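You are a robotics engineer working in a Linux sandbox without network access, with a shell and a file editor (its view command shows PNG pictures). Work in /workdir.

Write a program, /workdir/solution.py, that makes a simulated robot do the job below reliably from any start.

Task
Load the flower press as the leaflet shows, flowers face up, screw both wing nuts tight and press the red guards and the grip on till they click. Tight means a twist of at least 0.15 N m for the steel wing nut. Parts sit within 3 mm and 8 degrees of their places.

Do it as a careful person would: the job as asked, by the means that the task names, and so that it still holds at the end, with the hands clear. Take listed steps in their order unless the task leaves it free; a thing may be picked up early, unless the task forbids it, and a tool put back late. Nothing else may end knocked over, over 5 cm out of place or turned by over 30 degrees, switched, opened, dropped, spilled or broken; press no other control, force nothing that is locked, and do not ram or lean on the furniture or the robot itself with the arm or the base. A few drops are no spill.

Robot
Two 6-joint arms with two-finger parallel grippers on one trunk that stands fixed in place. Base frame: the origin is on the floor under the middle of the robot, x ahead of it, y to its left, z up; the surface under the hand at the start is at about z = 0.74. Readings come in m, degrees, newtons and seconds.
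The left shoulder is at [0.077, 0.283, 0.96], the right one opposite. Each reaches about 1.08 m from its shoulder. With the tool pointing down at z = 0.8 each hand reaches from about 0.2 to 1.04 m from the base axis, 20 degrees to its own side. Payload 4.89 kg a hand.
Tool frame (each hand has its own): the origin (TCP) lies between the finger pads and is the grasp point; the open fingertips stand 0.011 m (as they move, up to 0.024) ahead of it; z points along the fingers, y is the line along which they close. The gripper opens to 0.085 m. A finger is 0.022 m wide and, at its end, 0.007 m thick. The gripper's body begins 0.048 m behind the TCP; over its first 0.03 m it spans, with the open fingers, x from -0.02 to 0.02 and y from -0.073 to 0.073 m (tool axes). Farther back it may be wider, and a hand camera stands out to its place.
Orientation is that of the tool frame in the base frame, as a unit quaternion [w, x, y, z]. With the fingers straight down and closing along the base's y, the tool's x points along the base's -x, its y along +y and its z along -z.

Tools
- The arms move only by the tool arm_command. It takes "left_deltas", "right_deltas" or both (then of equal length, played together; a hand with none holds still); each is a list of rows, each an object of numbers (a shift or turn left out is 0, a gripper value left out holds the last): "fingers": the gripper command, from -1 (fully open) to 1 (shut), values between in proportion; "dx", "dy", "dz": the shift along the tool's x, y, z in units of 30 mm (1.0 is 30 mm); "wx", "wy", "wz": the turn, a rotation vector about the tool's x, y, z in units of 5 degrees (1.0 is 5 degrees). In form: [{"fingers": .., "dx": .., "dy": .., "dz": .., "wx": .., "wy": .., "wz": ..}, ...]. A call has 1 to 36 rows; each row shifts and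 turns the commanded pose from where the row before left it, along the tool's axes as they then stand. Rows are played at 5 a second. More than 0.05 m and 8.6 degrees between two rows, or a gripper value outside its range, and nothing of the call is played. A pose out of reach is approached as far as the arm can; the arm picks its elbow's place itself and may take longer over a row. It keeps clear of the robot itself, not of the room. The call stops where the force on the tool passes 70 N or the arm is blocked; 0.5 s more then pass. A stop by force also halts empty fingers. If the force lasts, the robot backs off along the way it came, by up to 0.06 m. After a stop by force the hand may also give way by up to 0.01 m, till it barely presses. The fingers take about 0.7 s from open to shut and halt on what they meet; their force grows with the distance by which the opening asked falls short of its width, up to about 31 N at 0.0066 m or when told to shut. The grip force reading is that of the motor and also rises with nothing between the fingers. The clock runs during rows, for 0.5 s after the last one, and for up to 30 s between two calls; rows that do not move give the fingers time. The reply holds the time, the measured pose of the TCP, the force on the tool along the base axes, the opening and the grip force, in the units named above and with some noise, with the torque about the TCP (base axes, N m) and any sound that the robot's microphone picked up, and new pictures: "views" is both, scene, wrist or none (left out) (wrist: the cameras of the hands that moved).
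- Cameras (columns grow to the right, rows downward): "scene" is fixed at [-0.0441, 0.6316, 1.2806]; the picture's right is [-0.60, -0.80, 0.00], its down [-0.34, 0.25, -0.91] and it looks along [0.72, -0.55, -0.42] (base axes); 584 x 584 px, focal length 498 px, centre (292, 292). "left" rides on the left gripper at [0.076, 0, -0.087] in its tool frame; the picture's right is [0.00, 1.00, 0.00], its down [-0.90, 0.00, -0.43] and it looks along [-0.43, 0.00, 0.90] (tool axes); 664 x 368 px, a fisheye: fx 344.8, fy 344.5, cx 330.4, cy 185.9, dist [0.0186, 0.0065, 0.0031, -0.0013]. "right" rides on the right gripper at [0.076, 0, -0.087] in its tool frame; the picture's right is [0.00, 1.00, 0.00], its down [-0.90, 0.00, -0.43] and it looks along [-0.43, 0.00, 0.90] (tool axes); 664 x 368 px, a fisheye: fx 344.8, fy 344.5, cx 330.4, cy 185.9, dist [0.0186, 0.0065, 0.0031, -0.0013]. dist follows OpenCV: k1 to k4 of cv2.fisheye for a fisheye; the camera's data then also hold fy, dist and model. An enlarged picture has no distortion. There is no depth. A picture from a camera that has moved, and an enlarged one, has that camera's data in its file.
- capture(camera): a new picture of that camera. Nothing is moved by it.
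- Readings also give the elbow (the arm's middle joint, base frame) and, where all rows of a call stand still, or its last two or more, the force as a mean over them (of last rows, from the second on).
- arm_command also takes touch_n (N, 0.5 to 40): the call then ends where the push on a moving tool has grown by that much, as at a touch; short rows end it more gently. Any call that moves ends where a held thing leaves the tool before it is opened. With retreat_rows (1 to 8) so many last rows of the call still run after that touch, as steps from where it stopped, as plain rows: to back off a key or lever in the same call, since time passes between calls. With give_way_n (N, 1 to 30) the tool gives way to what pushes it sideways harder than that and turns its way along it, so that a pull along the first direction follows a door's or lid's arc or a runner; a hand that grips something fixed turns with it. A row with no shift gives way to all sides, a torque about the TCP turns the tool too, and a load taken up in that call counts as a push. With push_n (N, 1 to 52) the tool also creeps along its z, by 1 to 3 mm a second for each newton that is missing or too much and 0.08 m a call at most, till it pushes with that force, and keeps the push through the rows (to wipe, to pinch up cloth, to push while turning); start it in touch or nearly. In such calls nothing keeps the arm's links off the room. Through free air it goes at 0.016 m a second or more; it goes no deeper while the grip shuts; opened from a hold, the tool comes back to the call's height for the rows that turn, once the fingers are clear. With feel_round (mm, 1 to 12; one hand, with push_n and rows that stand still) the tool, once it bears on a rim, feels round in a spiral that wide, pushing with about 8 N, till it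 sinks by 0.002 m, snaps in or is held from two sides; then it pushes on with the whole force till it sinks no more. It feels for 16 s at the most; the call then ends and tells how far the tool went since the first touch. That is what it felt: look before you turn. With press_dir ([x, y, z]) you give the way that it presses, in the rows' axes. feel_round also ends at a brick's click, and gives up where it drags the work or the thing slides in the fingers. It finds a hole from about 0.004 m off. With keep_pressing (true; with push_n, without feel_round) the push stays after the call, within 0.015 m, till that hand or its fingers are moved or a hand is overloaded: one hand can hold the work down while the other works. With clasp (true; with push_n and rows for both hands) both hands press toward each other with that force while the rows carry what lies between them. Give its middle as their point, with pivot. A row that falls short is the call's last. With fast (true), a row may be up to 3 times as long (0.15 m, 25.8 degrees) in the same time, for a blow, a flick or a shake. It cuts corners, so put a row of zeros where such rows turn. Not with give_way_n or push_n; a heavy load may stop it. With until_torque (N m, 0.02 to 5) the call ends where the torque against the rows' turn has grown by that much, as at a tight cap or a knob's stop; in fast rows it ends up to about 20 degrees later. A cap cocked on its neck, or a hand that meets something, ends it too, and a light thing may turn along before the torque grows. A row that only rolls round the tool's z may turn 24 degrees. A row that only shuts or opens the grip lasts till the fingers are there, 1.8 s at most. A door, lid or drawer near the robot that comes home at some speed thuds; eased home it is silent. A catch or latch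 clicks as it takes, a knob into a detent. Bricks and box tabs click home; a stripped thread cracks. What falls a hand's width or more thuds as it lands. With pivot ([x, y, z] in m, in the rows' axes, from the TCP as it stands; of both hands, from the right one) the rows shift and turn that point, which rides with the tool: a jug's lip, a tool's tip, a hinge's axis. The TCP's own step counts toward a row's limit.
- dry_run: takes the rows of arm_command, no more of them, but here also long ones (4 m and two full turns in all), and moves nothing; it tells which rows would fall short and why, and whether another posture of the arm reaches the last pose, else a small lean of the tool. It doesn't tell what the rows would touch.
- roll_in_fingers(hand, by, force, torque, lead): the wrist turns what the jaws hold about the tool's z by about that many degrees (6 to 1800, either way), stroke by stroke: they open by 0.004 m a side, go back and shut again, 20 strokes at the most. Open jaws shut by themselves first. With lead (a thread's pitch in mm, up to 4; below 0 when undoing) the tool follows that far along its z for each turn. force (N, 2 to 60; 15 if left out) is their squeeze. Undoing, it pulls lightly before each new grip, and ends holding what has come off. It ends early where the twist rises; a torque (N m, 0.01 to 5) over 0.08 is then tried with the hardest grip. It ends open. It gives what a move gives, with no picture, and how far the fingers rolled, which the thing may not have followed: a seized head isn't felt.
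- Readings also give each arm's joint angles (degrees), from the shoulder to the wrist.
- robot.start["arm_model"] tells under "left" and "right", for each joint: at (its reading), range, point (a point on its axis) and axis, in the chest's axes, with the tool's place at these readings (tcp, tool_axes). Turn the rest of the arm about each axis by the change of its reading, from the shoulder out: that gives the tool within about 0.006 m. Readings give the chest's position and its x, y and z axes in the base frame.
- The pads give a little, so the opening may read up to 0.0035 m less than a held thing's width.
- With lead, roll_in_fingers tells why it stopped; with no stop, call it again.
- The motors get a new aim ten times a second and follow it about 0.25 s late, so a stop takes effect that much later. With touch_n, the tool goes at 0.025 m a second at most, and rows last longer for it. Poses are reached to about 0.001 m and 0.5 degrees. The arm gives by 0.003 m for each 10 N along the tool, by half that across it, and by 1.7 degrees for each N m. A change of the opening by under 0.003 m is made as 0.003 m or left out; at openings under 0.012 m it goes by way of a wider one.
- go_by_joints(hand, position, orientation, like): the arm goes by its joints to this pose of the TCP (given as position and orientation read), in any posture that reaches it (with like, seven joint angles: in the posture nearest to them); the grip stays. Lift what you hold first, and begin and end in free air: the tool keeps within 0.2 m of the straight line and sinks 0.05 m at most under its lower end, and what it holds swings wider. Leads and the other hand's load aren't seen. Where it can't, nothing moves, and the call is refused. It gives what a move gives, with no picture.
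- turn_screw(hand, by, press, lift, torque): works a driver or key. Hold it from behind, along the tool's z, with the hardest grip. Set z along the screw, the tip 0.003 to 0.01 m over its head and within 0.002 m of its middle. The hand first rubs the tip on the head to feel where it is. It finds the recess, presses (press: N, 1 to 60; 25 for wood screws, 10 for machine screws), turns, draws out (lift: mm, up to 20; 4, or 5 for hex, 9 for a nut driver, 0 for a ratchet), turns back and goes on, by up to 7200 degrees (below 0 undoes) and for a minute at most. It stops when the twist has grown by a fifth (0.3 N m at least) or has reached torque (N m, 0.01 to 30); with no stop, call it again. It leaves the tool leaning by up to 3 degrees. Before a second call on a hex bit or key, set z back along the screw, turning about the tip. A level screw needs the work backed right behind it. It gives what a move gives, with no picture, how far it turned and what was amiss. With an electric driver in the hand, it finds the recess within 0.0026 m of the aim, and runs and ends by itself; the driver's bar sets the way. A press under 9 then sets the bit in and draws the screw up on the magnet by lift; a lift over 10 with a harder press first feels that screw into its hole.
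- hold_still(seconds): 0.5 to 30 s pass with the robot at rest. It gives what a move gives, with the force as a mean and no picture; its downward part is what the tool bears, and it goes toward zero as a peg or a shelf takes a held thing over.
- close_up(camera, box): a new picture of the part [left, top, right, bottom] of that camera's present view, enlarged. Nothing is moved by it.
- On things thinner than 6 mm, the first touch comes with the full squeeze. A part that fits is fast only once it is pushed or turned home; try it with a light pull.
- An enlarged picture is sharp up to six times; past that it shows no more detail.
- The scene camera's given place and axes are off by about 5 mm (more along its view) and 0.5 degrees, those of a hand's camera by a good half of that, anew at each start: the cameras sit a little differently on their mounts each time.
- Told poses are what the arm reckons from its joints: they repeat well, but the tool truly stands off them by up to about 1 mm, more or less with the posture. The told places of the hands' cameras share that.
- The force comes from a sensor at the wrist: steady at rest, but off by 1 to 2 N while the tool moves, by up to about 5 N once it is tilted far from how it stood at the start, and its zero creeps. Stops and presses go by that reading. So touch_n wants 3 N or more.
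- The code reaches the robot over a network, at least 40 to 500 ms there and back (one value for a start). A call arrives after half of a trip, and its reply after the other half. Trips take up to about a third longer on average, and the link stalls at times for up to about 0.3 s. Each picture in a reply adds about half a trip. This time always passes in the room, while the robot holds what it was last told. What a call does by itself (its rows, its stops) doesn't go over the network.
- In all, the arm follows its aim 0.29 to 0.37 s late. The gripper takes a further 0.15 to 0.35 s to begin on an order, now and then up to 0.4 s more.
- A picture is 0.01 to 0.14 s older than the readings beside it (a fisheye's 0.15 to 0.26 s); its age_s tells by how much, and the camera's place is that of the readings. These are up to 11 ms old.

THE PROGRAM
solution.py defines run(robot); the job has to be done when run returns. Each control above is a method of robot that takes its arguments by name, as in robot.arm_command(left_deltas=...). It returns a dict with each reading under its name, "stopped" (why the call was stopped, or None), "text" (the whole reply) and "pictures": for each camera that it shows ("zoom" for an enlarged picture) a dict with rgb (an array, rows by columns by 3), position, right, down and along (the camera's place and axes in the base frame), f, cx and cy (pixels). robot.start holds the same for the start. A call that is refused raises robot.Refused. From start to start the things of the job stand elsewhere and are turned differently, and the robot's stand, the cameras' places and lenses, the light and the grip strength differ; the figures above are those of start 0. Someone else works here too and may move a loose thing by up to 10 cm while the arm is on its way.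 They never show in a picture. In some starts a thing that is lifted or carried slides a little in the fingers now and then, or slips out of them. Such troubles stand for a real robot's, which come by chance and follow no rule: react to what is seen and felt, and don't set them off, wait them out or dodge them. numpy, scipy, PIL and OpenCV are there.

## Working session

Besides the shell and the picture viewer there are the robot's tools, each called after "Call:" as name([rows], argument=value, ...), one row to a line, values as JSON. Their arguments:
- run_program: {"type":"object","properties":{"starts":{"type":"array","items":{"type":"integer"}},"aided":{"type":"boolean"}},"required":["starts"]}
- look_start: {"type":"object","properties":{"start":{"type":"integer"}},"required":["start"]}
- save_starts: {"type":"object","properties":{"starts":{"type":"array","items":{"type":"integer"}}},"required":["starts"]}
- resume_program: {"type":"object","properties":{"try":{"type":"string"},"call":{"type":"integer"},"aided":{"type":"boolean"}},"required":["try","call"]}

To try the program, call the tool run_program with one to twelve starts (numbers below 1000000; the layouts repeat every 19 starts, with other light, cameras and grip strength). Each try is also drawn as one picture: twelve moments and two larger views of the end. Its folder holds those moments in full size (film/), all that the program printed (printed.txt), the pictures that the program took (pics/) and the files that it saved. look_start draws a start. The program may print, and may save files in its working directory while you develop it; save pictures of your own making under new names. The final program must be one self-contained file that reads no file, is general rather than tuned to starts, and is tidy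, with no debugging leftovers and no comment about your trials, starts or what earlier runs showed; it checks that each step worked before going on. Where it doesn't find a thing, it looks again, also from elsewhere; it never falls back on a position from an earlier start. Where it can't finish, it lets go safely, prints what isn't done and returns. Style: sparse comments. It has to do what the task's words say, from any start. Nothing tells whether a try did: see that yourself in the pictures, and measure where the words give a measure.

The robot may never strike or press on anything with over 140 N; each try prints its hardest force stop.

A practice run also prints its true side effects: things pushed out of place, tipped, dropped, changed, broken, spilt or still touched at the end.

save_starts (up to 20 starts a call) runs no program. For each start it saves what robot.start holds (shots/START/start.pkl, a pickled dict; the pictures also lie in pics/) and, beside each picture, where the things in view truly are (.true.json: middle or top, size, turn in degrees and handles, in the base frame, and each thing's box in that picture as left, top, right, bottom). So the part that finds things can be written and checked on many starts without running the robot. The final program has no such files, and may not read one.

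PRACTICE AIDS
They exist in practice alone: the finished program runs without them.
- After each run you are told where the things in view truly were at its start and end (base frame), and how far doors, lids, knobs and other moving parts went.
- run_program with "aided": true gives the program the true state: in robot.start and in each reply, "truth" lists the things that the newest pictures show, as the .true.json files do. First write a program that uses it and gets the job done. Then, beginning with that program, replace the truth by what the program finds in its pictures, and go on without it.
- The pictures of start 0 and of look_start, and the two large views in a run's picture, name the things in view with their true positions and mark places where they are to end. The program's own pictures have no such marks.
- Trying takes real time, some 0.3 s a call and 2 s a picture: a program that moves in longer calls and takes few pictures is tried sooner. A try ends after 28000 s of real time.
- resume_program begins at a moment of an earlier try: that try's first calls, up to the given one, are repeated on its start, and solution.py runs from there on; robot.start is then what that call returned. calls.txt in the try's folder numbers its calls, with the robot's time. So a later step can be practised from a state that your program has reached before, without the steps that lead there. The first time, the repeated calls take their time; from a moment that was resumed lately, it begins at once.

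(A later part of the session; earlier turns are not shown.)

```bash
cd /workdir; cat src/e_find.py
```

```text
# ---------------------------------------------------------------- finding things

BINS = 12


def gradients(image):
    """Edge strength (0 to 1, soft shadows left out) and the direction across the edge."""
    gx, gy = (cv2.Sobel(image, cv2.CV_32F, dx, 1 - dx, scale=1 / 8) for dx in (1, 0))
    product = lambda a, b: cv2.transform(a * b, np.full((1, 3), 3.0)) - 8 / 9 * (a @ np.ones(3, 'f')) * (b @ np.ones(3, 'f'))
    along, across = product(gx, gx) - product(gy, gy), 2 * product(gx, gy)
    strength = np.hypot(along, across) ** 0.5
    strength = np.maximum(strength - 0.7 * cv2.GaussianBlur(strength, (0, 0), 2.5), 0)
    return strength ** 2 / (strength ** 2 + 4), np.arctan2(across, along) / 2


def facing(direction, radians):
    """Near 1 where the direction is within some 15 degrees of this one."""
    square = np.cos(direction - np.float32(radians)) ** 2
    fourth = square * square
    return fourth * fourth * fourth


def edge_channels(view):
    """Maps of about 1 mm a pixel that tell how near an edge of each direction is, and their scale."""
    if view.channels is None:
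        scale = min(1, (view.pose.p[2] - TABLE) / MM / view.f)
        strength, direction = gradients(cv2.resize(view.smooth, None, fx=scale, fy=scale, interpolation=cv2.INTER_AREA))
        maps = [cv2.dilate(strength * facing(direction, k * np.pi / BINS), np.ones((3, 3))) for k in range(BINS)]
        view.channels = np.uint8(255 * cv2.GaussianBlur(np.stack(maps, -1), (0, 0), 1.0) + 0.5), scale
    return view.channels


def sees(view, points):
    return ~lookup(view.hidden, view.project(points), True)


def showing(views, points, most=4):
    shares = [(sees(view, points).mean() / (1 + np.linalg.norm(view.pose.p - points.mean(0))), view) for view in views]
    return [view for share, view in sorted(shares, key=lambda s: -s[0])[:most] if share > 0.3]


def from_above(view, image, grid):
    return cv2.remap(image, view.project(grid).astype(np.float32), None, cv2.INTER_LINEAR)


def level_grid(centre, reach, z, step):
    steps = np.arange(-reach, reach + step / 2, step)
    return np.stack(np.broadcast_arrays(centre[0] + steps[None], centre[1] + steps[:, None], z), -1)


def in_work_area(points):
    return (points[..., 0] > 0.4) & (points[..., 0] < 1.1) & (np.abs(points[..., 1]) < 0.68)


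def peaks(score, size, floor, most):
    rows, columns = np.nonzero((score == cv2.dilate(score, np.ones((size, size)))) & (score > floor))
    return sorted(zip(rows, columns), key=lambda at: -score[at])[:most]


def oblongs(view, size, z):
    """Scores and poses of the outlines of about this length and width that the view shows on this level."""
    step, middle = 1.5 * MM, view.on_level(np.array(view.hidden.shape[::-1]) / 2, z)
    grid = level_grid(middle, min(0.27, 0.8 * np.linalg.norm(middle - view.pose.p)), z, step)
    seen = cv2.erode(sees(view, grid).astype(np.float32), np.ones((5, 5)))
    strength, direction = gradients(from_above(view, cv2.GaussianBlur(view.smooth, (0, 0), view.f / 800), grid))
    n = len(grid)
    best, best_yaw = np.zeros((n, n), np.float32), np.zeros((n, n))
    for yaw in range(0, 180, 3):
        rotation = cv2.getRotationMatrix2D(((n - 1) / 2, (n - 1) / 2), yaw, 1)
        score = 1
        for axis, order, slack, power in ((0, 1, 3, 1 / 3), (1, -1, 7, 1 / 6)):
            response = strength * facing(direction, np.radians(yaw + 90 - 90 * axis)) * seen + 0.12 * (1 - seen)
            response = cv2.dilate(cv2.warpAffine(response, rotation, (n, n)), np.ones((3, 1)[::order]))
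            response = cv2.blur(response, (int(0.85 * size[axis] / step) | 1, 1)[::order])
            response = 0.8 * cv2.dilate(response, np.ones((slack, 1)[::order])) + 0.2 * response + 1e-3
            half = round(size[1 - axis] / 2 / step)
            score = score * cv2.pow(np.roll(response, half, axis) * np.roll(response, -half, axis), power)
        score = cv2.warpAffine(score, rotation, (n, n), flags=cv2.INTER_LINEAR | cv2.WARP_INVERSE_MAP)
        best_yaw[score > best] = yaw
        best = np.maximum(best, score)
    return [(best[at], Pose(grid[at], turn(Z, best_yaw[at]))) for at in peaks(best * seen * in_work_area(grid), 17, 0.4, 10)]


def lumps(views, grid, known):
    """Places of the grid where edges of all directions gather, outside the known things."""
    total, count = np.zeros(grid.shape[:2], np.float32), 0.3
    for view in views:
        channels, scale = edge_channels(view)
        blocked = view.hidden | covered(view, [piece for thing in known for piece in thing.pieces()], 4 / scale)
        clear = cv2.resize(np.float32(~blocked), channels.shape[1::-1])[..., None]
        pooled = cv2.GaussianBlur(channels * clear / 255, (0, 0), 7)
        roundness = cv2.resize(np.exp(np.log(pooled + 1e-3).mean(2)), view.hidden.shape[::-1])
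        seen = sees(view, grid)
        total, count = total + from_above(view, roundness, grid) * seen, count + seen
    score = cv2.GaussianBlur(np.float32(total / count), (0, 0), 1.5) * in_work_area(grid)
    return [grid[at] for at in peaks(score, 11, 0.09, 200)]


def search(shape, pose, views, spread, rounds, frame=None, count=400):
    """The pose within the spread (mm and degrees along and about the part's axes) whose outline meets most edges."""
    random, spread, score = np.random.default_rng(0), np.array(spread, float), 0.0
    for _ in range(rounds):
        pivot, inner = pivot_of(shape, pose, frame)
        steps = random.uniform(-1, 1, (count, 6)) * spread * (np.arange(count) > 0)[:, None]
        turns = pivot.R @ Rotation.from_rotvec(np.radians(steps[:, 3:])).as_matrix()
        places = pivot(steps[:, :3] * MM)
        total, weight = np.zeros(count), 15.0
        for view in views:
            points, normals = outline(shape, pose, view, 50)
            channels, scale = edge_channels(view)
            pixels = view.project(inner(points) @ turns.transpose(0, 2, 1) + places[:, None]) * scale + scale / 2
            x, y = np.moveaxis(np.clip(pixels, 0, np.array(channels.shape[1::-1]) - 1).astype(int), -1, 0)
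            bins = np.round(np.arctan2(normals[:, 1], normals[:, 0]) / np.pi * BINS).astype(int) % BINS
            total += channels[y, x, bins].sum(1) / 255
            weight += len(points)
        k = total.argmax()
        pose, score, spread = Pose(places[k], turns[k]) * inner, total[k] / weight, spread / 2
    return pose, score


def best_of(shape, guesses, views, finalists=3, frame=None):
    """The best pose near any of these (pose, spread) guesses, and its quality from 0 to 1. The first is always tried."""
    rough = [search(shape, pose, views, spread, 1, frame) + (np.array(spread),) for pose, spread in guesses]
    results = []
    for pose, _, spread in rough[:1] + sorted(rough[1:], key=lambda r: -r[1])[:finalists - 1]:
        pose, score = search(shape, pose, views, spread * 0.6, 2, frame)
        pose, share = fit(shape, pose, views, np.minimum(spread, (2, 2, 2, 8, 8, 8)), (2, 1.2, 0.8, 0.6), frame)
        results.append((pose, (score + share) / 2))
    return max(results, key=lambda r: r[1])


def calibrate(things, views):
    """Finds how one hand's camera truly sits, together with the poses of these things."""
    first, step = [thing.pose for thing in things], np.zeros(6 + 6 * len(things))
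    pairs = [(thing, view) for thing in things for view in views if sees(view, thing.pose(thing.shape.points)).mean() > 0.4]

    def apply(step):
        views[0].error[:] = step[:6] * (3, 3, 6, 0.5, 0.5, 0.5)
        for view in views:
            view.correct()
        for thing, pose, own in zip(things, first, step[6:].reshape(-1, 6)):
            thing.pose = pose.nudged(8 * own)

    found = [(edge_marks(t.shape, best_of(t.shape, [(t.pose, (18, 14, 8, 3, 2, 2))], [v])[0], v, 1.5 * MM), t, v) for t, v in pairs]
    for reach in np.array((20, 8, 4, 2.5, 1.5, 1, 0.6)) * MM:
        if reach < 3 * MM:
            found = [(edge_marks(t.shape, t.pose, v, reach), t, v) for t, v in pairs]
        found = [entry for entry in found if entry[0]]
        errors = lambda s: apply(s) or np.concatenate([misfit(m, t.pose, v) for m, t, v in found]) / (0.35 * reach)
        step = improve(errors, np.concatenate([m[3] for m, _, _ in found]), step)
        apply(step)
    return np.percentile([agreement(thing.shape, thing.pose, [view]) for thing, view in pairs], 25)


def tint(rgb):
    """Log red over green, log blue over green, and log green."""
    logs = np.log(rgb.astype(np.float32) + 8)
    return np.stack([logs[..., 0] - logs[..., 1], logs[..., 2] - logs[..., 1], logs[..., 1]], -1)


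def wood(view):
    tints = tint(view.rgb[::6, ::6][~view.hidden[::6, ::6]])
    likely = tints[(np.abs(tints[:, 0] - 0.15) < 0.13) & (np.abs(tints[:, 1] + 0.32) < 0.17) & (tints[:, 2] > 4.6)]
    return np.median(np.vstack([likely] + [(0.12, -0.28, 5.2)] * 200), 0)


FLOWERS = {'pink': (-0.21, -0.69, -0.55), 'yellow': (-0.14, -0.25, -1.39),
           'blue': (-1.35, -1.01, -0.48), 'purple': (-0.85, -1.2, -0.58)}


def flower_on(sheet, views):
    """The colour of the flower on a sheet's upper face and the end that it points to, or None."""
    points = box(range(-46, 47), range(-16, 17), (4,))
    along, marks = [], []
    for view in views:
        seen = points[sees(view, sheet.pose(points))]
        if len(seen) > len(points) / 3:
            logs = np.log(from_above(view, view.rgb, sheet.pose(seen)[None])[0].astype(float) + 8)
            along.append(seen[:, 0])
            marks.append(logs - np.median(logs[logs.sum(1) >= np.median(logs.sum(1))], 0))
    if not marks:
        return None
    along, marks = np.concatenate(along), np.vstack(marks)
    leaves = (marks[:, 1] - np.maximum(marks[:, 0], marks[:, 2]) > 0.12) & (marks[:, 1] < -0.15)
    petals = (marks.min(1) < -0.4) & ~leaves & (np.ptp(marks, axis=1) > 0.25)
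    if min(leaves.mean(), petals.mean()) < 0.015:
        return None
    colour = np.median(marks[petals], 0)
    return min(FLOWERS, key=lambda name: angle(colour, FLOWERS[name])), np.sign(along[petals].mean() - along[leaves].mean())


def identify(thing, views):
    """Whether the thing has the colours of its kind. A sheet gets its name, and its x toward the flower."""
    tints = []
    for view in views:
        inside = covered(view, [thing.pose(piece) for piece in thing.shape.pieces]) & ~view.hidden
        inside = cv2.erode(inside.view(np.uint8), np.ones((3, 3))) > 0
        if inside.sum() > 20:
            tints.append(np.median(tint(view.rgb[inside][::3]), 0) - wood(view))
    if not tints:
        return False
    (red, blue, light), bluest, yellowest = np.median(tints, 0), np.max(tints, 0)[1], np.min(tints, 0)[1]
    green, darkest = red < -0.3 and blue < 0.22, light < -0.9 and blue > -0.18
    if thing.kind == 'sheet' and not green:
        plain = 'divider' if red > 0.02 and yellowest < -0.1 else 'blank' if blue > 0.15 or red < -0.04 else None
        name, end = flower_on(thing, views) or (plain, 1)
        if not name:
            return False
        thing.name, thing.pose = name, thing.pose * Pose(R=turn(Z, 180 * (end < 0)))
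    return {'sheet': not (green or darkest), 'base': red > 0.15 and light < -0.55, 'top': green,
            'guard': red > 0.5 and blue > -0.2, 'nut': red < 0.1 and bluest > -0.08,
            'washer': -0.15 < red < 0.55 and yellowest < -0.5, 'grip': abs(red) < 0.2 and -0.45 < blue < 0.2}[thing.kind]


def lying(yaw):
    return turn(Z, yaw) @ turn(X, 90)


YAWS = range(0, 360, 30)
RESTS = {
    'washer': [(np.eye(3), (8, 8, 6, 40, 40, 0))] + [(lying(yaw), (8, 6, 8, 15, 15, 0)) for yaw in YAWS[:6]],
    'nut': [(lying(yaw) @ turn(X, 8), (8, 4, 8, 20, 15, 15)) for yaw in YAWS] + [(turn(Z, yaw), (8, 8, 4, 5, 5, 15)) for yaw in YAWS[:6]],
    'guard': [(R, (7, 7, 3, 2, 2, 0)) for R in (np.eye(3), turn(X, 180))] + [(lying(yaw), (7, 4, 7, 5, 15, 0)) for yaw in YAWS],
    'grip': [(lying(yaw), (10, 4, 13, 15, 15, 0)) for yaw in YAWS] + [(R, (10, 10, 6, 5, 5, 0)) for R in (np.eye(3), turn(X, 180))],
}
SURE = {'sheet': 0.6, 'top': 0.6, 'base': 0.5, 'washer': 0.5, 'nut': 0.52, 'guard': 0.45, 'grip': 0.45}
PLAIN = 0.57


def examine(thing, views, thorough=False):
    """Takes the thing's pose anew from views of about its place. Tells whether it is there."""
    shape = thing.shape
    if thing.kind in BOARDS:
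        guesses = [(thing.pose, (8, 8, 3, 1, 1, 4) if thing.kind == 'base' else (8, 5, 8, roll, roll / 2, 3)) for roll in (4, 24)]
        if thorough and thing.kind != 'base':
            level = Pose(thing.middle, turn(Z, heading(thing.pose.R[:, 0])))
            leans = [turn(X, s * roll) for s in (-1, 1) for roll in (38, 55, 72)] + [turn(Y, pitch) for pitch in (-22, 22)]
            guesses += [(level * Pose(R=R) * Pose(-shape.middle), (10, 9, 9, 11, 8, 3)) for R in leans]
    else:
        guesses = [(thing.pose, (3, 3, 3, 8, 8, 8 * (thing.kind == 'nut')))]
        guesses += [(Pose(thing.middle, R) * Pose(-shape.middle), spread) for R, spread in RESTS[thing.kind]]
    thing.pose, thing.quality = best_of(shape, guesses, views, 4 + 3 * thorough + 2 * (thing.kind == 'grip'))
    thing.pose = thing.pose.shifted(Z * max(0, TABLE - thing.pose(shape.points)[:, 2].min()))
    if thing.kind == 'washer' and thing.pose.R[2, 2] < 0:
        thing.pose = thing.pose * Pose(2 * shape.middle, turn(X, 180))
    return thing.quality > SURE[thing.kind] and identify(thing, views)


def distinct(things):
    kept = []
    for thing in sorted(things, key=lambda thing: -thing.quality):
        if not any(np.linalg.norm(other.middle - thing.middle) < min(0.02, thing.shape.size[0]) for other in kept):
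            kept.append(thing)
    return kept


def coincide(thing, other):
    """Whether the two would take up the same room."""
    if thing.kind in BOARDS and other.kind not in BOARDS:
        return False
    inside = np.abs(other.pose.inverse()(thing.middle) - other.shape.middle) < other.shape.size / 2 + 0.001
    return inside.all() or thing.kind == other.kind and thing.name == other.name and np.linalg.norm(thing.middle - other.middle) < 0.012


def holes_show(board, views):
    face_on = [view for view in views if unit(view.pose.p - board.middle) @ board.pose.R[:, 2] > 0.4]
    return agreement(Shape(board.shape.rims), board.pose, face_on) > 0.35


def find_boards(kinds, views, levels, thorough=False):
    """The boards of these kinds that the views show with their upper faces about on these levels."""
    sizes = {kind: tuple(SHAPES['base' if kind == 'base' else 'sheet'].size) for kind in kinds}
    outlines = {size: [o for view, z, share in itertools.product(views, levels, (1, 0.7)[:1 + thorough])
                       for o in oblongs(view, (size[0], share * size[1]), z)] for size in set(sizes.values())}
    things = []
    for kind in kinds:
        drop = Z * (SHAPES[kind].size[2] if kind != 'top' else 0.005)
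        for thing in distinct(Thing(kind, pose.shifted(-drop), quality=score) for score, pose in outlines[sizes[kind]]):
            seeing = showing(views, thing.pose(thing.shape.points))
            if (thorough or identify(thing, seeing[:1])) and examine(thing, seeing, thorough):
                things += [thing] * (not thorough or holes_show(thing, seeing))
    return distinct(things)


def find_press(press, parts, views):
    """The press's pose, by the outline of whatever lies on top of it."""
    board = ([press] + [part for part in parts if part.kind in BOARDS])[-1]
    z = TABLE + board.shape.size[2] + (0 if board is press else board.pose.p[2])
    found = [press.pose] + [pose for view in views for _, pose in oblongs(view, board.shape.size, z)]
    yaw = heading(press.pose.R[:, 0])
    guesses = [(Pose([*pose.p[:2], TABLE], turn(Z, yaw + wrap(heading(pose.R[:, 0]) - yaw, 180))), (7, 5, 0.5, 0, 0, 4))
               for pose in found if apart(pose.p, press.pose.p) < 0.25]
    return best_of(press.shape, guesses, views, 6)[0]


def find_small(kinds, views, spots):
    things = []
    for spot, kind in itertools.product(spots, kinds):
        thing = Thing(kind, Pose(spot + Z * 0.005 * (kind == 'grip') - SHAPES[kind].middle))
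        seeing = showing(views, spot + box((-15, 15), (-15, 15), (0,)), 3)
        if seeing and examine(thing, seeing):
            things.append(thing)
    return distinct(things)


class Ground:
    """A map of the table: where it is bare, how high rails and unknown lumps are, and what stands behind the work."""
    STEP, RAIL, LUMP = 3 * MM, 8 * MM, 19 * MM

    def __init__(self):
        self.grid = level_grid((0.75, 0), 0.7, TABLE + 0.004, self.STEP)
        self.height = np.zeros(self.grid.shape[:2])
        self.inside = self.table = np.zeros(self.height.shape, bool)
        self.front, self.walls = 0, np.zeros((0, 3))

    def cells(self, points):
        return (np.asarray(points)[..., :2] - self.grid[0, 0, :2]) / self.STEP

    def fill(self, points, margin=0):
        mask = np.zeros(self.height.shape, np.uint8)
        cv2.fillConvexPoly(mask, cv2.convexHull(np.round(self.cells(points)).astype(np.int32)), 1)
        return ndimage.maximum_filter(mask, 2 * margin + 1) > 0

    def survey(self, views, things):
        edges, foreign, count = (np.zeros(self.height.shape) for _ in range(3))
        for view in views:
            blocked = view.hidden | covered(view, [piece for thing in things for piece in thing.pieces()], view.f / 60)
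            seen = ~lookup(blocked, view.project(self.grid), True)
            edges += seen * from_above(view, cv2.dilate(gradients(view.smooth)[0], np.ones((5, 5))), self.grid)
            foreign += seen * (np.abs(tint(from_above(view, view.rgb, self.grid)) - wood(view))[..., :2].max(2) > 0.13)
            count += seen
        solid = lambda mask, size: ndimage.binary_opening(ndimage.binary_closing(mask, np.ones((3, 3))), np.ones((size, size)))
        rough, foreign = solid(edges > 0.4 * count, 4), foreign > 0.7 * count
        self.height = np.where(rough & solid(foreign, 4), self.LUMP, self.RAIL * rough)
        for thing in things:
            self.account_for(thing)
        patches = ndimage.label(self.height)[0]
        self.height[(np.bincount(patches.ravel())[patches] < 50) & (self.height < self.LUMP)] = 0

        cloud, foreign = np.vstack([thing.cloud() for thing in things]), solid(foreign, 11)
        self.front, among = cloud[:, 0].min(), self.fill(cloud)
        around = np.stack([cloud.min(0) / MM - [0, 20, 0], cloud.max(0) / MM + [70, 20, 0]], 1)
        self.inside = self.fill(box(*around)) & ~ndimage.maximum_filter(foreign, 17) | among
        tall = foreign & ~among & (self.grid[..., 0] > np.median([thing.middle[0] for thing in things]) + 0.1)
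        self.table = (ndimage.distance_transform_edt(~among) * self.STEP < 0.24) & ~tall
        rise = 3 * ndimage.distance_transform_edt(tall) * self.STEP
        self.walls = (self.grid + Z * rise[..., None])[::3, ::3][(tall & (rise < 0.25))[::3, ::3]]

    def account_for(self, thing):
        """Takes a known thing out of the map. Under one that lies raised there may be rails, and shadow round it."""
        raised = thing.kind in ('sheet', 'top', 'washer') and thing.middle[2] - TABLE > thing.shape.middle[2] + 0.003
        self.height[self.fill(thing.cloud(), 5) & (self.height > self.RAIL) & (raised and thing.kind != 'washer')] = self.RAIL
        self.height[self.fill(thing.cloud())] = self.RAIL * raised

    def exposure(self, point):
        """The cost of handling a thing so near the table's front that it could fall off."""
        return 20 * max(0, self.front + 0.09 - point[0])

    def points(self, height):
        return self.grid[(self.height == height) & self.inside] * [1, 1, 0] + Z * (TABLE + height)

    def bareness(self, things):
        """For each cell, how far the table is bare around it."""
        taken = (self.height > 0) | ~self.inside
        for thing in things:
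            taken |= self.fill(thing.cloud())
        return ndimage.distance_transform_edt(~taken) * self.STEP
```

```bash
cd /workdir; cat src/f_arm.py src/g_plan.py
```

```text
# ---------------------------------------------------------------- one arm

SHOULDER = np.array([0.06, 0.42, 0.96])
LONGEST, ROLL_RANGE = 0.805, 163


class Trouble(Exception):
    """A step did not work; the job looks again and goes on from what it sees."""


class GiveUp(Exception):
    """The job cannot be finished."""


def lean_and_yaw(R):
    return R[:, 2], heading(-(swing(-Z, R[:, 2]).T @ R)[:, 0])


def vantage(point, distance, yaw, tilt):
    """The tool pose from which the camera sees the point just clear of the fingers."""
    R = downward(yaw, tilt)
    return Pose(point - distance * R @ CAMERA_MOUNT.R @ turn(X, 8) @ Z - R @ CAMERA_MOUNT.p, R)


class Arm:
    def __init__(self, robot, name):
        self.robot, self.name = robot, name
        self.side = 1 if name == 'left' else -1
        self.shoulder = SHOULDER * [1, self.side, 1]
        self.rest = Pose([0.5, 0.5 * self.side, 1.0], downward())
        self.lens = robot.start['pictures'][name]
        self.camera_error, self.bias = np.zeros(6), np.zeros(3)
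        self.load, self.clicked = None, False
        self.read(robot.start)
        self.aim = self.pose

    def read(self, reply):
        get = lambda key: reply[f'{self.name}_{key}']
        w, x, y, z = get('orientation')
        self.pose = Pose(get('position') + self.bias, Rotation.from_quat([x, y, z, w]).as_matrix())
        self.force, self.moment, self.opening = get('contact_force'), get('moment'), get('grip_width')
        self.clicked |= any(line.startswith('heard') and ('snap' in line or 'click' in line)
                            for line in reply.get('text', '').split('\n'))
        self.reply = reply

    @property
    def carried(self):
        return self.load.at(self.pose * self.load.pose)

    def wrist(self, pose):
        """The wrist's middle, the way out from the shoulder, and the way of the wrist's first link."""
        z = pose.R[:, 2]
        middle = pose.p - 0.242 * z
        x, y, _ = middle - self.shoulder
        azimuth = np.arctan2(y, x) + self.side * np.arcsin(min(1, 0.134 / np.hypot(x, y)))
        out = np.array([np.cos(azimuth), np.sin(azimuth), 0])
        link = (z @ out) * Z - z[2] * out
        return middle, out, link / np.sqrt(link @ link)

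    def posture(self, pose):
        """How far the arm is stretched, the wrist's roll and the arm's heading at this pose."""
        middle, out, link = self.wrist(pose)
        span, (x, y, _) = middle - 0.1 * link - self.shoulder, link @ pose.R
        return np.hypot(span @ out, span[2]), heading((-x, y)), heading(out)

    def joints(self, pose):
        """Middles of balls of 6 cm radius that cover the wrist and the forearm's end."""
        middle, out, link = self.wrist(pose)
        bend = middle - 0.1 * link
        forearm = bend + 0.127 * self.side * np.cross(Z, out)
        return np.array([middle + 0.07 * pose.R[:, 2], middle, bend, (bend + forearm) / 2, forearm,
                         forearm - 0.1 * out, forearm - 0.2 * out])

    def cloud(self):
        hand = [self.pose(box(*b)) for b in gripper_boxes(self.opening)]
        return np.vstack(hand + [joint + 0.06 * unit(box(*[(-1, 0, 1)] * 3)) for joint in self.joints(self.pose)])

    def strain(self, pose, reserve=0.0):
        """The cost of standing at this pose; infinite where the arm cannot."""
        (stretch, roll, _), across = self.posture(pose), -pose.p[1] * self.side
        if not 0.25 < stretch < LONGEST - reserve or abs(roll) > ROLL_RANGE or across > 0.22:
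            return np.inf
        return 10 * max(0, stretch - 0.76) + abs(roll) / 400 + 2 * max(0, across)

    def drawn_in(self, pose):
        stretch, _, azimuth = self.posture(pose)
        return pose.shifted(turn(Z, azimuth) @ X * 1.1 * min(0, LONGEST + 0.005 - stretch))

    def path(self, start, goal, step=0.04, degrees=8):
        """Poses along a straight line, turning the way that the wrist's range allows."""
        ends = []
        for pose in (start, goal):
            lean, yaw = lean_and_yaw(pose.R)
            _, roll, azimuth = self.posture(pose)
            ends.append((lean, azimuth - roll + wrap(yaw - azimuth + roll)))
        (lean0, yaw0), (lean1, yaw1) = ends
        leaning = angle(lean0, lean1)
        spin = np.hypot(leaning, abs(yaw1 - yaw0) + leaning * angle(lean0, -Z) / 100)
        count = int(np.ceil(max(np.linalg.norm(goal.p - start.p) / step, spin / degrees, 1e-6)))
        return [Pose(start.p + t * (goal.p - start.p),
                     swing(-Z, turn(np.cross(lean0, lean1), t * leaning) @ lean0) @ downward(yaw0 + t * (yaw1 - yaw0)))
                for t in np.arange(1, count + 1) / count]

    def follow(self, poses, opening=None, still=1, **options):
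        """Plays the poses as rows. Tells whether the arm stopped early."""
        rows, first, poses = [], self.aim, list(poses)
        poses += poses[-1:] * still
        for a, b in zip([self.aim] + poses, poses):
            d = a.inverse() * b
            values = np.concatenate([d.p / 0.03, np.degrees(Rotation.from_matrix(d.R).as_rotvec()) / 5])
            rows.append(dict(zip(('dx', 'dy', 'dz', 'wx', 'wy', 'wz'), np.round(values, 6).tolist())))
        if opening is not None:
            rows[0]['fingers'] = float(np.clip(1 - 2 * opening / 0.085, -1, 1))
        for i in range(0, len(rows), 36):
            self.read(self.robot.arm_command(**{self.name + '_deltas': rows[i:i + 36]}, **options))
            if self.reply['stopped']:
                break
        stopped = bool(self.reply['stopped'])
        self.aim = self.pose if stopped or 'push_n' in options else poses[-1]
        if stopped and 'touch_n' in options:
            near = min(poses, key=lambda pose: np.linalg.norm(pose.p - self.pose.p))
            way = unit(poses[-1].p - first.p)
            self.aim = near.shifted(way * (way @ (self.pose.p - near.p)))
        if self.load and ('left the tool' in str(self.reply['stopped']) or self.opening < 0.004):
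            raise Trouble(f'the {self.load.name} slipped out')
        return stopped

    def move(self, goal):
        return self.follow(self.path(self.aim, goal))

    def feel(self, goal, newtons=4, slow=0.012):
        """Goes toward the goal, the last part slowly. Tells whether it touched something."""
        way = goal.p - self.aim.p
        near = goal.shifted(-unit(way) * min(slow, np.linalg.norm(way)))
        return self.follow(self.path(self.aim, near, 0.005) + self.path(near, goal, 0.0015), touch_n=newtons)

    def push(self, newtons, poses=None, **options):
        """Presses straight down, at rest or along these poses."""
        down = (self.aim.R.T @ -Z).tolist()
        return self.follow(poses or [self.aim] * 5, push_n=newtons, press_dir=down, **options)

    def turning(self, degrees, about, step=5):
        """Poses of a clockwise turn about the upright through this point."""
        turns = np.linspace(0, degrees, int(np.ceil(abs(degrees) / step)) + 1)[1:]
        return [Pose(about, turn(-Z, t)) * Pose(-about) * self.aim for t in turns]

    def settle(self, goal):
        """Moves to the goal and corrects what the arm misses it by."""
        for tolerance in (0.45, 0.55, 0.65, 0.75, 0.85, 1.5):
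            if self.move(goal):
                break
            spin = np.degrees(Rotation.from_matrix(goal.R.T @ self.pose.R).as_rotvec())
            shift = self.pose.p - goal.p
            shifted = max(np.hypot(*shift[:2]), abs(shift[2]) / 1.5) > tolerance * MM
            turned = max(abs(spin[2]) * 2, np.hypot(*spin[:2])) > tolerance
            if not (shifted or turned):
                return
            self.aim = Pose(self.pose.p if shifted else goal.p, self.pose.R if turned else goal.R)
        raise Trouble(f'the {self.name} hand does not come to its place')

    def grip(self, opening):
        self.load = None
        self.follow([self.aim], opening, still=0)
        return self.opening

    def look(self, at=None, width=1.0):
        """An enlarged picture about this point, some width metres across."""
        centre, half = np.array([332.0, 184.0]), 184
        camera = self.pose * CAMERA_MOUNT
        if at is not None:
            lens = View(dict(self.lens, position=camera.p, **dict(zip(('right', 'down', 'along'), camera.R.T))), self.camera_error)
            half = int(np.clip(lens.f * width / 2 / np.linalg.norm(at - camera.p), 56, 184))
            centre = np.clip(lens.project(at), half, [664 - half, 368 - half]).round()
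        reply = self.robot.close_up(camera=self.name, box=[int(v) for v in (*(centre - half), *(centre + half))])
        picture = reply['pictures']['zoom']
        offset = picture['position'] - camera.p
        self.bias, self.pose, self.aim = self.bias + offset, self.pose.shifted(offset), self.aim.shifted(offset)
        return prepare(View(picture, self.camera_error, self.pose, self.opening))


# ---------------------------------------------------------------- planning (gaps and depths in mm)

Hold = namedtuple('Hold', 'width z deepest least lean drop')
HOLDS = {'sheet': Hold(45, 2, 9.5, 0.5, 36, 25), 'top': Hold(48, 6, 6, 0, 36, 25), 'base': Hold(56, 10, 7, 0, 0, 0),
         'washer': Hold(24, 2.5, 5.5, 0.7, 36, 7), 'nut': Hold(38, 13, 7, 3, 4, 3), 'guard': Hold(14, 9, 5, 1, 25, 3),
         'grip': Hold(28, 26, 7, 2, 56, 3)}
LEANS = (0, 10, -10, 20, -20, 35, -35, 45, -45, 55, -55)
SPARE = 10
NOTHING = np.zeros((0, 3))
STANDOFF = Pose(-Z * 0.04)

Grasp = namedtuple('Grasp', 'cost held depth')
Place = namedtuple('Place', 'cost pose rise lean drop spin above', defaults=(0, 0))
Move = namedtuple('Move', 'cost arm grasp place drop')


def height_of(pose, boxes):
    return (pose.p[2] - TABLE) / MM + (boxes * pose.R[2][:, None]).min(2).sum(1).min()


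def bounds(shape):
    return np.array([np.stack([piece.min(0), piece.max(0)], 1) for piece in shape.pieces + shape.screens]) / MM


class Space:
    """Obstacles as points; rails and unknown lumps, which fingers had better avoid; and grasps that have failed."""

    def __init__(self, clouds, rails=NOTHING, lumps=NOTHING, failed=()):
        self.known, self.rails, self.lumps, self.failed = np.vstack(clouds), rails, lumps, failed
        self.points = np.vstack([self.known, lumps])

    def gap(self, pose, boxes, points=None):
        points = self.points if points is None else points
        local = pose.inverse()(points[points[:, 2] > TABLE + (height_of(pose, boxes) - 25) * MM]) / MM
        local = local[((local > boxes.min((0, 2)) - 25) & (local < boxes.max((0, 2)) + 25)).all(1)]
        outside = np.maximum(np.maximum(boxes[:, None, :, 0] - local, local - boxes[:, None, :, 1]), 0)
        return np.sqrt((outside ** 2).sum(2).min(initial=625))

    def room(self, arm, tool, opening):
        """The gap between the arm and anything else; beyond the fingers 6 mm more are kept."""
        fingers, joints = finger_boxes(opening), arm.joints(tool)
        near = self.points[self.points[:, 2] > joints[:, 2].min() - 0.09]
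        wrist = min(joints[:, 2].min() - TABLE, cdist(joints, near).min(initial=1)) / MM - 60
        body = min(self.gap(tool, BODY), height_of(tool, BODY), wrist)
        return min(body - 6, self.gap(tool, fingers, self.known), height_of(tool, fingers) + 4)

    def free(self, arm, tool, opening, margin):
        if arm.load:
            pose, boxes = tool * arm.load.pose, bounds(arm.load.shape)
            if min(self.gap(pose, boxes), height_of(pose, boxes) - 12) < margin:
                return False
        return self.room(arm, tool, opening) >= margin and height_of(tool, gripper_boxes(opening)) >= margin + 12

    def route(self, arm, goal, opening):
        """Three legs of poses that go up, across and down, no higher than is needed."""
        start = arm.aim
        for margin in (12, 4):
            for floor in min(start.p[2], goal.p[2]) + np.arange(0, 0.3, 0.02):
                over = [arm.drawn_in(pose.shifted(Z * max(0, floor - pose.p[2]))) for pose in (start, goal)]
                across = [arm.drawn_in(pose) for pose in over[:1] + arm.path(*over, step=0.02)]
                if all(self.free(arm, pose, opening, margin) for pose in across):
                    legs = [arm.path(start, over[0]), map(arm.drawn_in, arm.path(*over, 0.036)), arm.path(over[1], goal)]
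                    return [leg + leg[-1:] for leg in map(list, legs)]
        raise Trouble(f'the {arm.name} hand finds no free way')


def closing_axes(thing):
    length, side, axis = thing.pose.R.T
    if thing.kind in BOARDS:
        level = unit(np.cross(Z, length)) * np.sign(axis[2])
        return [side] + [unit(side + level), level] * bool(angle(side, level) > 4)
    if thing.kind == 'nut':
        return [length]
    if abs(axis[2]) > 0.98:
        return [without(turn(Z, yaw) @ X, axis) for yaw in range(0, 180, 15)]
    return [turn(axis, degrees) @ unit(np.cross(axis, Z)) for degrees in (0, -12, 12)]


def pad_point(depth, down, width):
    """The middle of the line across the pad that lies this far above its lowest corner."""
    x = np.sign(down[0]) * (11 - min(22, depth / max(abs(down[0]), 1e-6)) / 2)
    back = (depth + max(0, depth - 22 * abs(down[0]))) / down[2] / 2
    return np.array([x * MM, 0, finger_reach(width * MM) - back * MM])


def grasps(thing):
    """Ways to take a thing, each with the thing's pose in the tool frame."""
    hold, (length, _, axis), board = HOLDS[thing.kind], thing.pose.R.T, thing.kind in BOARDS
    up = axis if board or thing.kind == 'washer' else Z
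    fingers = finger_boxes((hold.width + SPARE) * MM)
    for y, flip, lean in itertools.product(closing_axes(thing), (1, -1), LEANS):
        R = axes(y * flip, turn(y, lean) @ without(-up, y))
        down, uneven = R.T @ without(-up, y), hold.width / 2 * abs(y @ up) * board
        for rank, offset in enumerate((10, -10, 30, -30, 50, -50) if board else (0,)):
            contact = thing.pose(Z * hold.z * MM) - length * np.sign(length @ R[:, 0]) * offset * MM
            tool = lambda depth: Pose(contact - R @ pad_point(depth + uneven, down, hold.width), R)
            deepest = hold.deepest - max(0, 0.7 - height_of(tool(hold.deepest), fingers))
            for depth in {deepest, min(deepest, hold.least + 2.7)} if deepest >= hold.least else ():
                cost = (abs(lean) + angle(R[:, 2], -Z)) / 50 + 0.15 * rank + 0.1 * uneven + 0.2 * (hold.deepest - depth)
                for shift in (0, -3, 3):
                    yield Grasp(cost + abs(shift) / 6, Pose(Y * shift * MM) * tool(depth).inverse() * thing.pose, depth)


def place_strain(arm, place, held):
    tool = place.pose * held.inverse()
    if tool.p[2] < place.above or angle(tool.R[:, 2], -Z) > place.lean or arm.posture(tool)[1] + place.spin > ROLL_RANGE:
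        return np.inf
    return place.cost + arm.strain(tool) + arm.strain(tool.shifted(Z * place.rise)) / 2


def release_height(arm, place, held, width, space):
    """How far above its place the thing has to be let go for the hand to stay clear, or None."""
    def clear(drop):
        tool = place.pose.shifted(Z * drop * MM) * held.inverse()
        return height_of(tool, gripper_boxes(width * MM)) > 0 and all(
            space.room(arm, tool, opening * MM) >= 1 for opening in (width + SPARE, width))

    return next(filter(clear, range(place.drop + 1))) if clear(place.drop) else None


def failures(thing, tools):
    """Those of the failed grasps that were aimed at this thing."""
    return [tool for tool in tools
            if (np.abs(thing.pose.inverse()(tool(Z * 0.018)) - thing.shape.middle) < thing.shape.size / 2 + 0.015).all()]


def plan(arms, thing, places, before, after):
    """The cheapest way to bring the thing to one of the places, or None. The spaces are with and without it."""
    width, best = HOLDS[thing.kind].width, Move(np.inf, None, None, None, None)
    failed = failures(thing, before.failed)
    if len(failed) > 4:
        return None
    uprights = {tuple(place.pose.R[2].round(3)) for place in places}
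    picks = [(grasp.cost + arm.strain(tool) + arm.strain((tool * STANDOFF).shifted(Z * 0.01)) / 2, arm, grasp, tool)
             for grasp in grasps(thing) if any(angle(grasp.held.R @ up, -Z) <= places[0].lean for up in uprights)
             for tool in [thing.pose * grasp.held.inverse()] for arm in arms]
    for cost, arm, grasp, tool in sorted(picks, key=lambda pick: pick[0]):
        if cost + min(place.cost for place in places) >= best.cost:
            break
        room, hand = before.room(arm, tool, (width + SPARE) * MM), gripper_boxes((width + SPARE) * MM)
        if room < 1 or (bumps := before.gap(tool, hand, before.lumps) < 1) and failed:
            continue
        cost += 0.3 * max(0, 4 - room) + 0.3 * (before.gap(tool, hand, before.rails) < 2) + 2 * bumps
        cost += 1.5 * sum(apart(tool.p, p.p) < 0.012 and angle(tool.R[:, 2], p.R[:, 2]) < 8 and
                          abs(tool.R[:, 1] @ p.R[:, 1]) > 0.93 for p in failed)
        held = Pose(-Y * grasp.held(thing.shape.middle)[1]) * grasp.held
        options = [(cost + place_strain(arm, place, held), place) for place in places if cost + place.cost < best.cost]
        for total, place in sorted(options, key=lambda option: option[0])[:60]:
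            drop = release_height(arm, place, held, width, after) if total < best.cost else None
            if drop is not None and total + 0.06 * drop < best.cost:
                best = Move(total + 0.06 * drop, arm, grasp, place, drop)
    return best if best.arm else None


def over_press(press, x, height, R=downward()):
    return Pose(press.pose([x * MM, 0, height * MM]), R)


@cache
def stop_poses(end):
    """Costs and poses of shut fingers beside this end of the stack, on the side to which tightening turns it."""
    found, gap = [], Space([skin(slab(157, 48.5, STACK_TOP, 2)) + Z, SHAPES['base'].cloud + Z]).gap
    for lean, bearing, roll in itertools.product((25, 35, 45), range(-25, 126, 25), range(0, 360, 45)):
        z = turn(Z, -bearing) @ turn(Y, lean * end) @ -Z
        tool = Pose(np.array([65 * end, -30 * end, 48]) * MM - z * finger_reach(0), axes(without(Y, z), z) @ turn(Z, roll))
        while gap(tool.shifted(Z), gripper_boxes(0)) < 1.5:
            tool = tool.shifted(-Y * end * MM)
        slack = abs(tool(Z * finger_reach(0))[1]) / MM - 33
        found.append(((abs(lean - 35) + abs(bearing - 50) / 2) / 40 + slack / 6, tool))
    return found


def teams(arms, press, x, space, reserve=0.0):
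    """Ways to tighten the nut at x, best first: the turning arm, the other arm and its pose as a stop."""
    found, low, high = [], over_press(press, x, 95), over_press(press, x, 140)
    rings = [(56, z) for z in range(70, 340, 10)] + [(100, z) for z in range(163, 215, 10)]
    swept = Space([lathe(*rings) + press.pose([x * MM, 0, 0])])
    for (cost, stop), (worker, helper) in itertools.product(stop_poses(-np.sign(x)), (arms, arms[::-1])):
        stop = press.pose * stop
        cost += worker.strain(high, reserve) + helper.strain(stop, reserve) + helper.strain(stop * STANDOFF, reserve)
        if cost < np.inf:
            gap = min(cdist(helper.joints(stop), worker.joints(low)).min() / MM - 120, 2 * swept.room(helper, stop, 0) + 20)
            found += [(cost + max(0, 60 - gap) / 15, worker, helper, stop)] * bool(gap > 30)
    return (team[1:] for team in sorted(found, key=lambda team: team[0]) if space.room(team[2], team[3], 0) >= 1)


def handy(arms, press, reserve=0.0):
    """Whether both hands reach the press's middle, and one of them each stud from straight above."""
    reaches = lambda arm, *where: arm.strain(over_press(press, *where), reserve) < np.inf
    leaning = [turn(press.pose.R[:, 1], lean) @ downward() for lean in (0, 20, -20)]
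    return (all(any(reaches(arm, x, 152) for arm in arms) for x in (-STUD_X, 0, STUD_X)) and
            all(any(reaches(arm, 0, 135, R) for R in leaning) for arm in arms))
```

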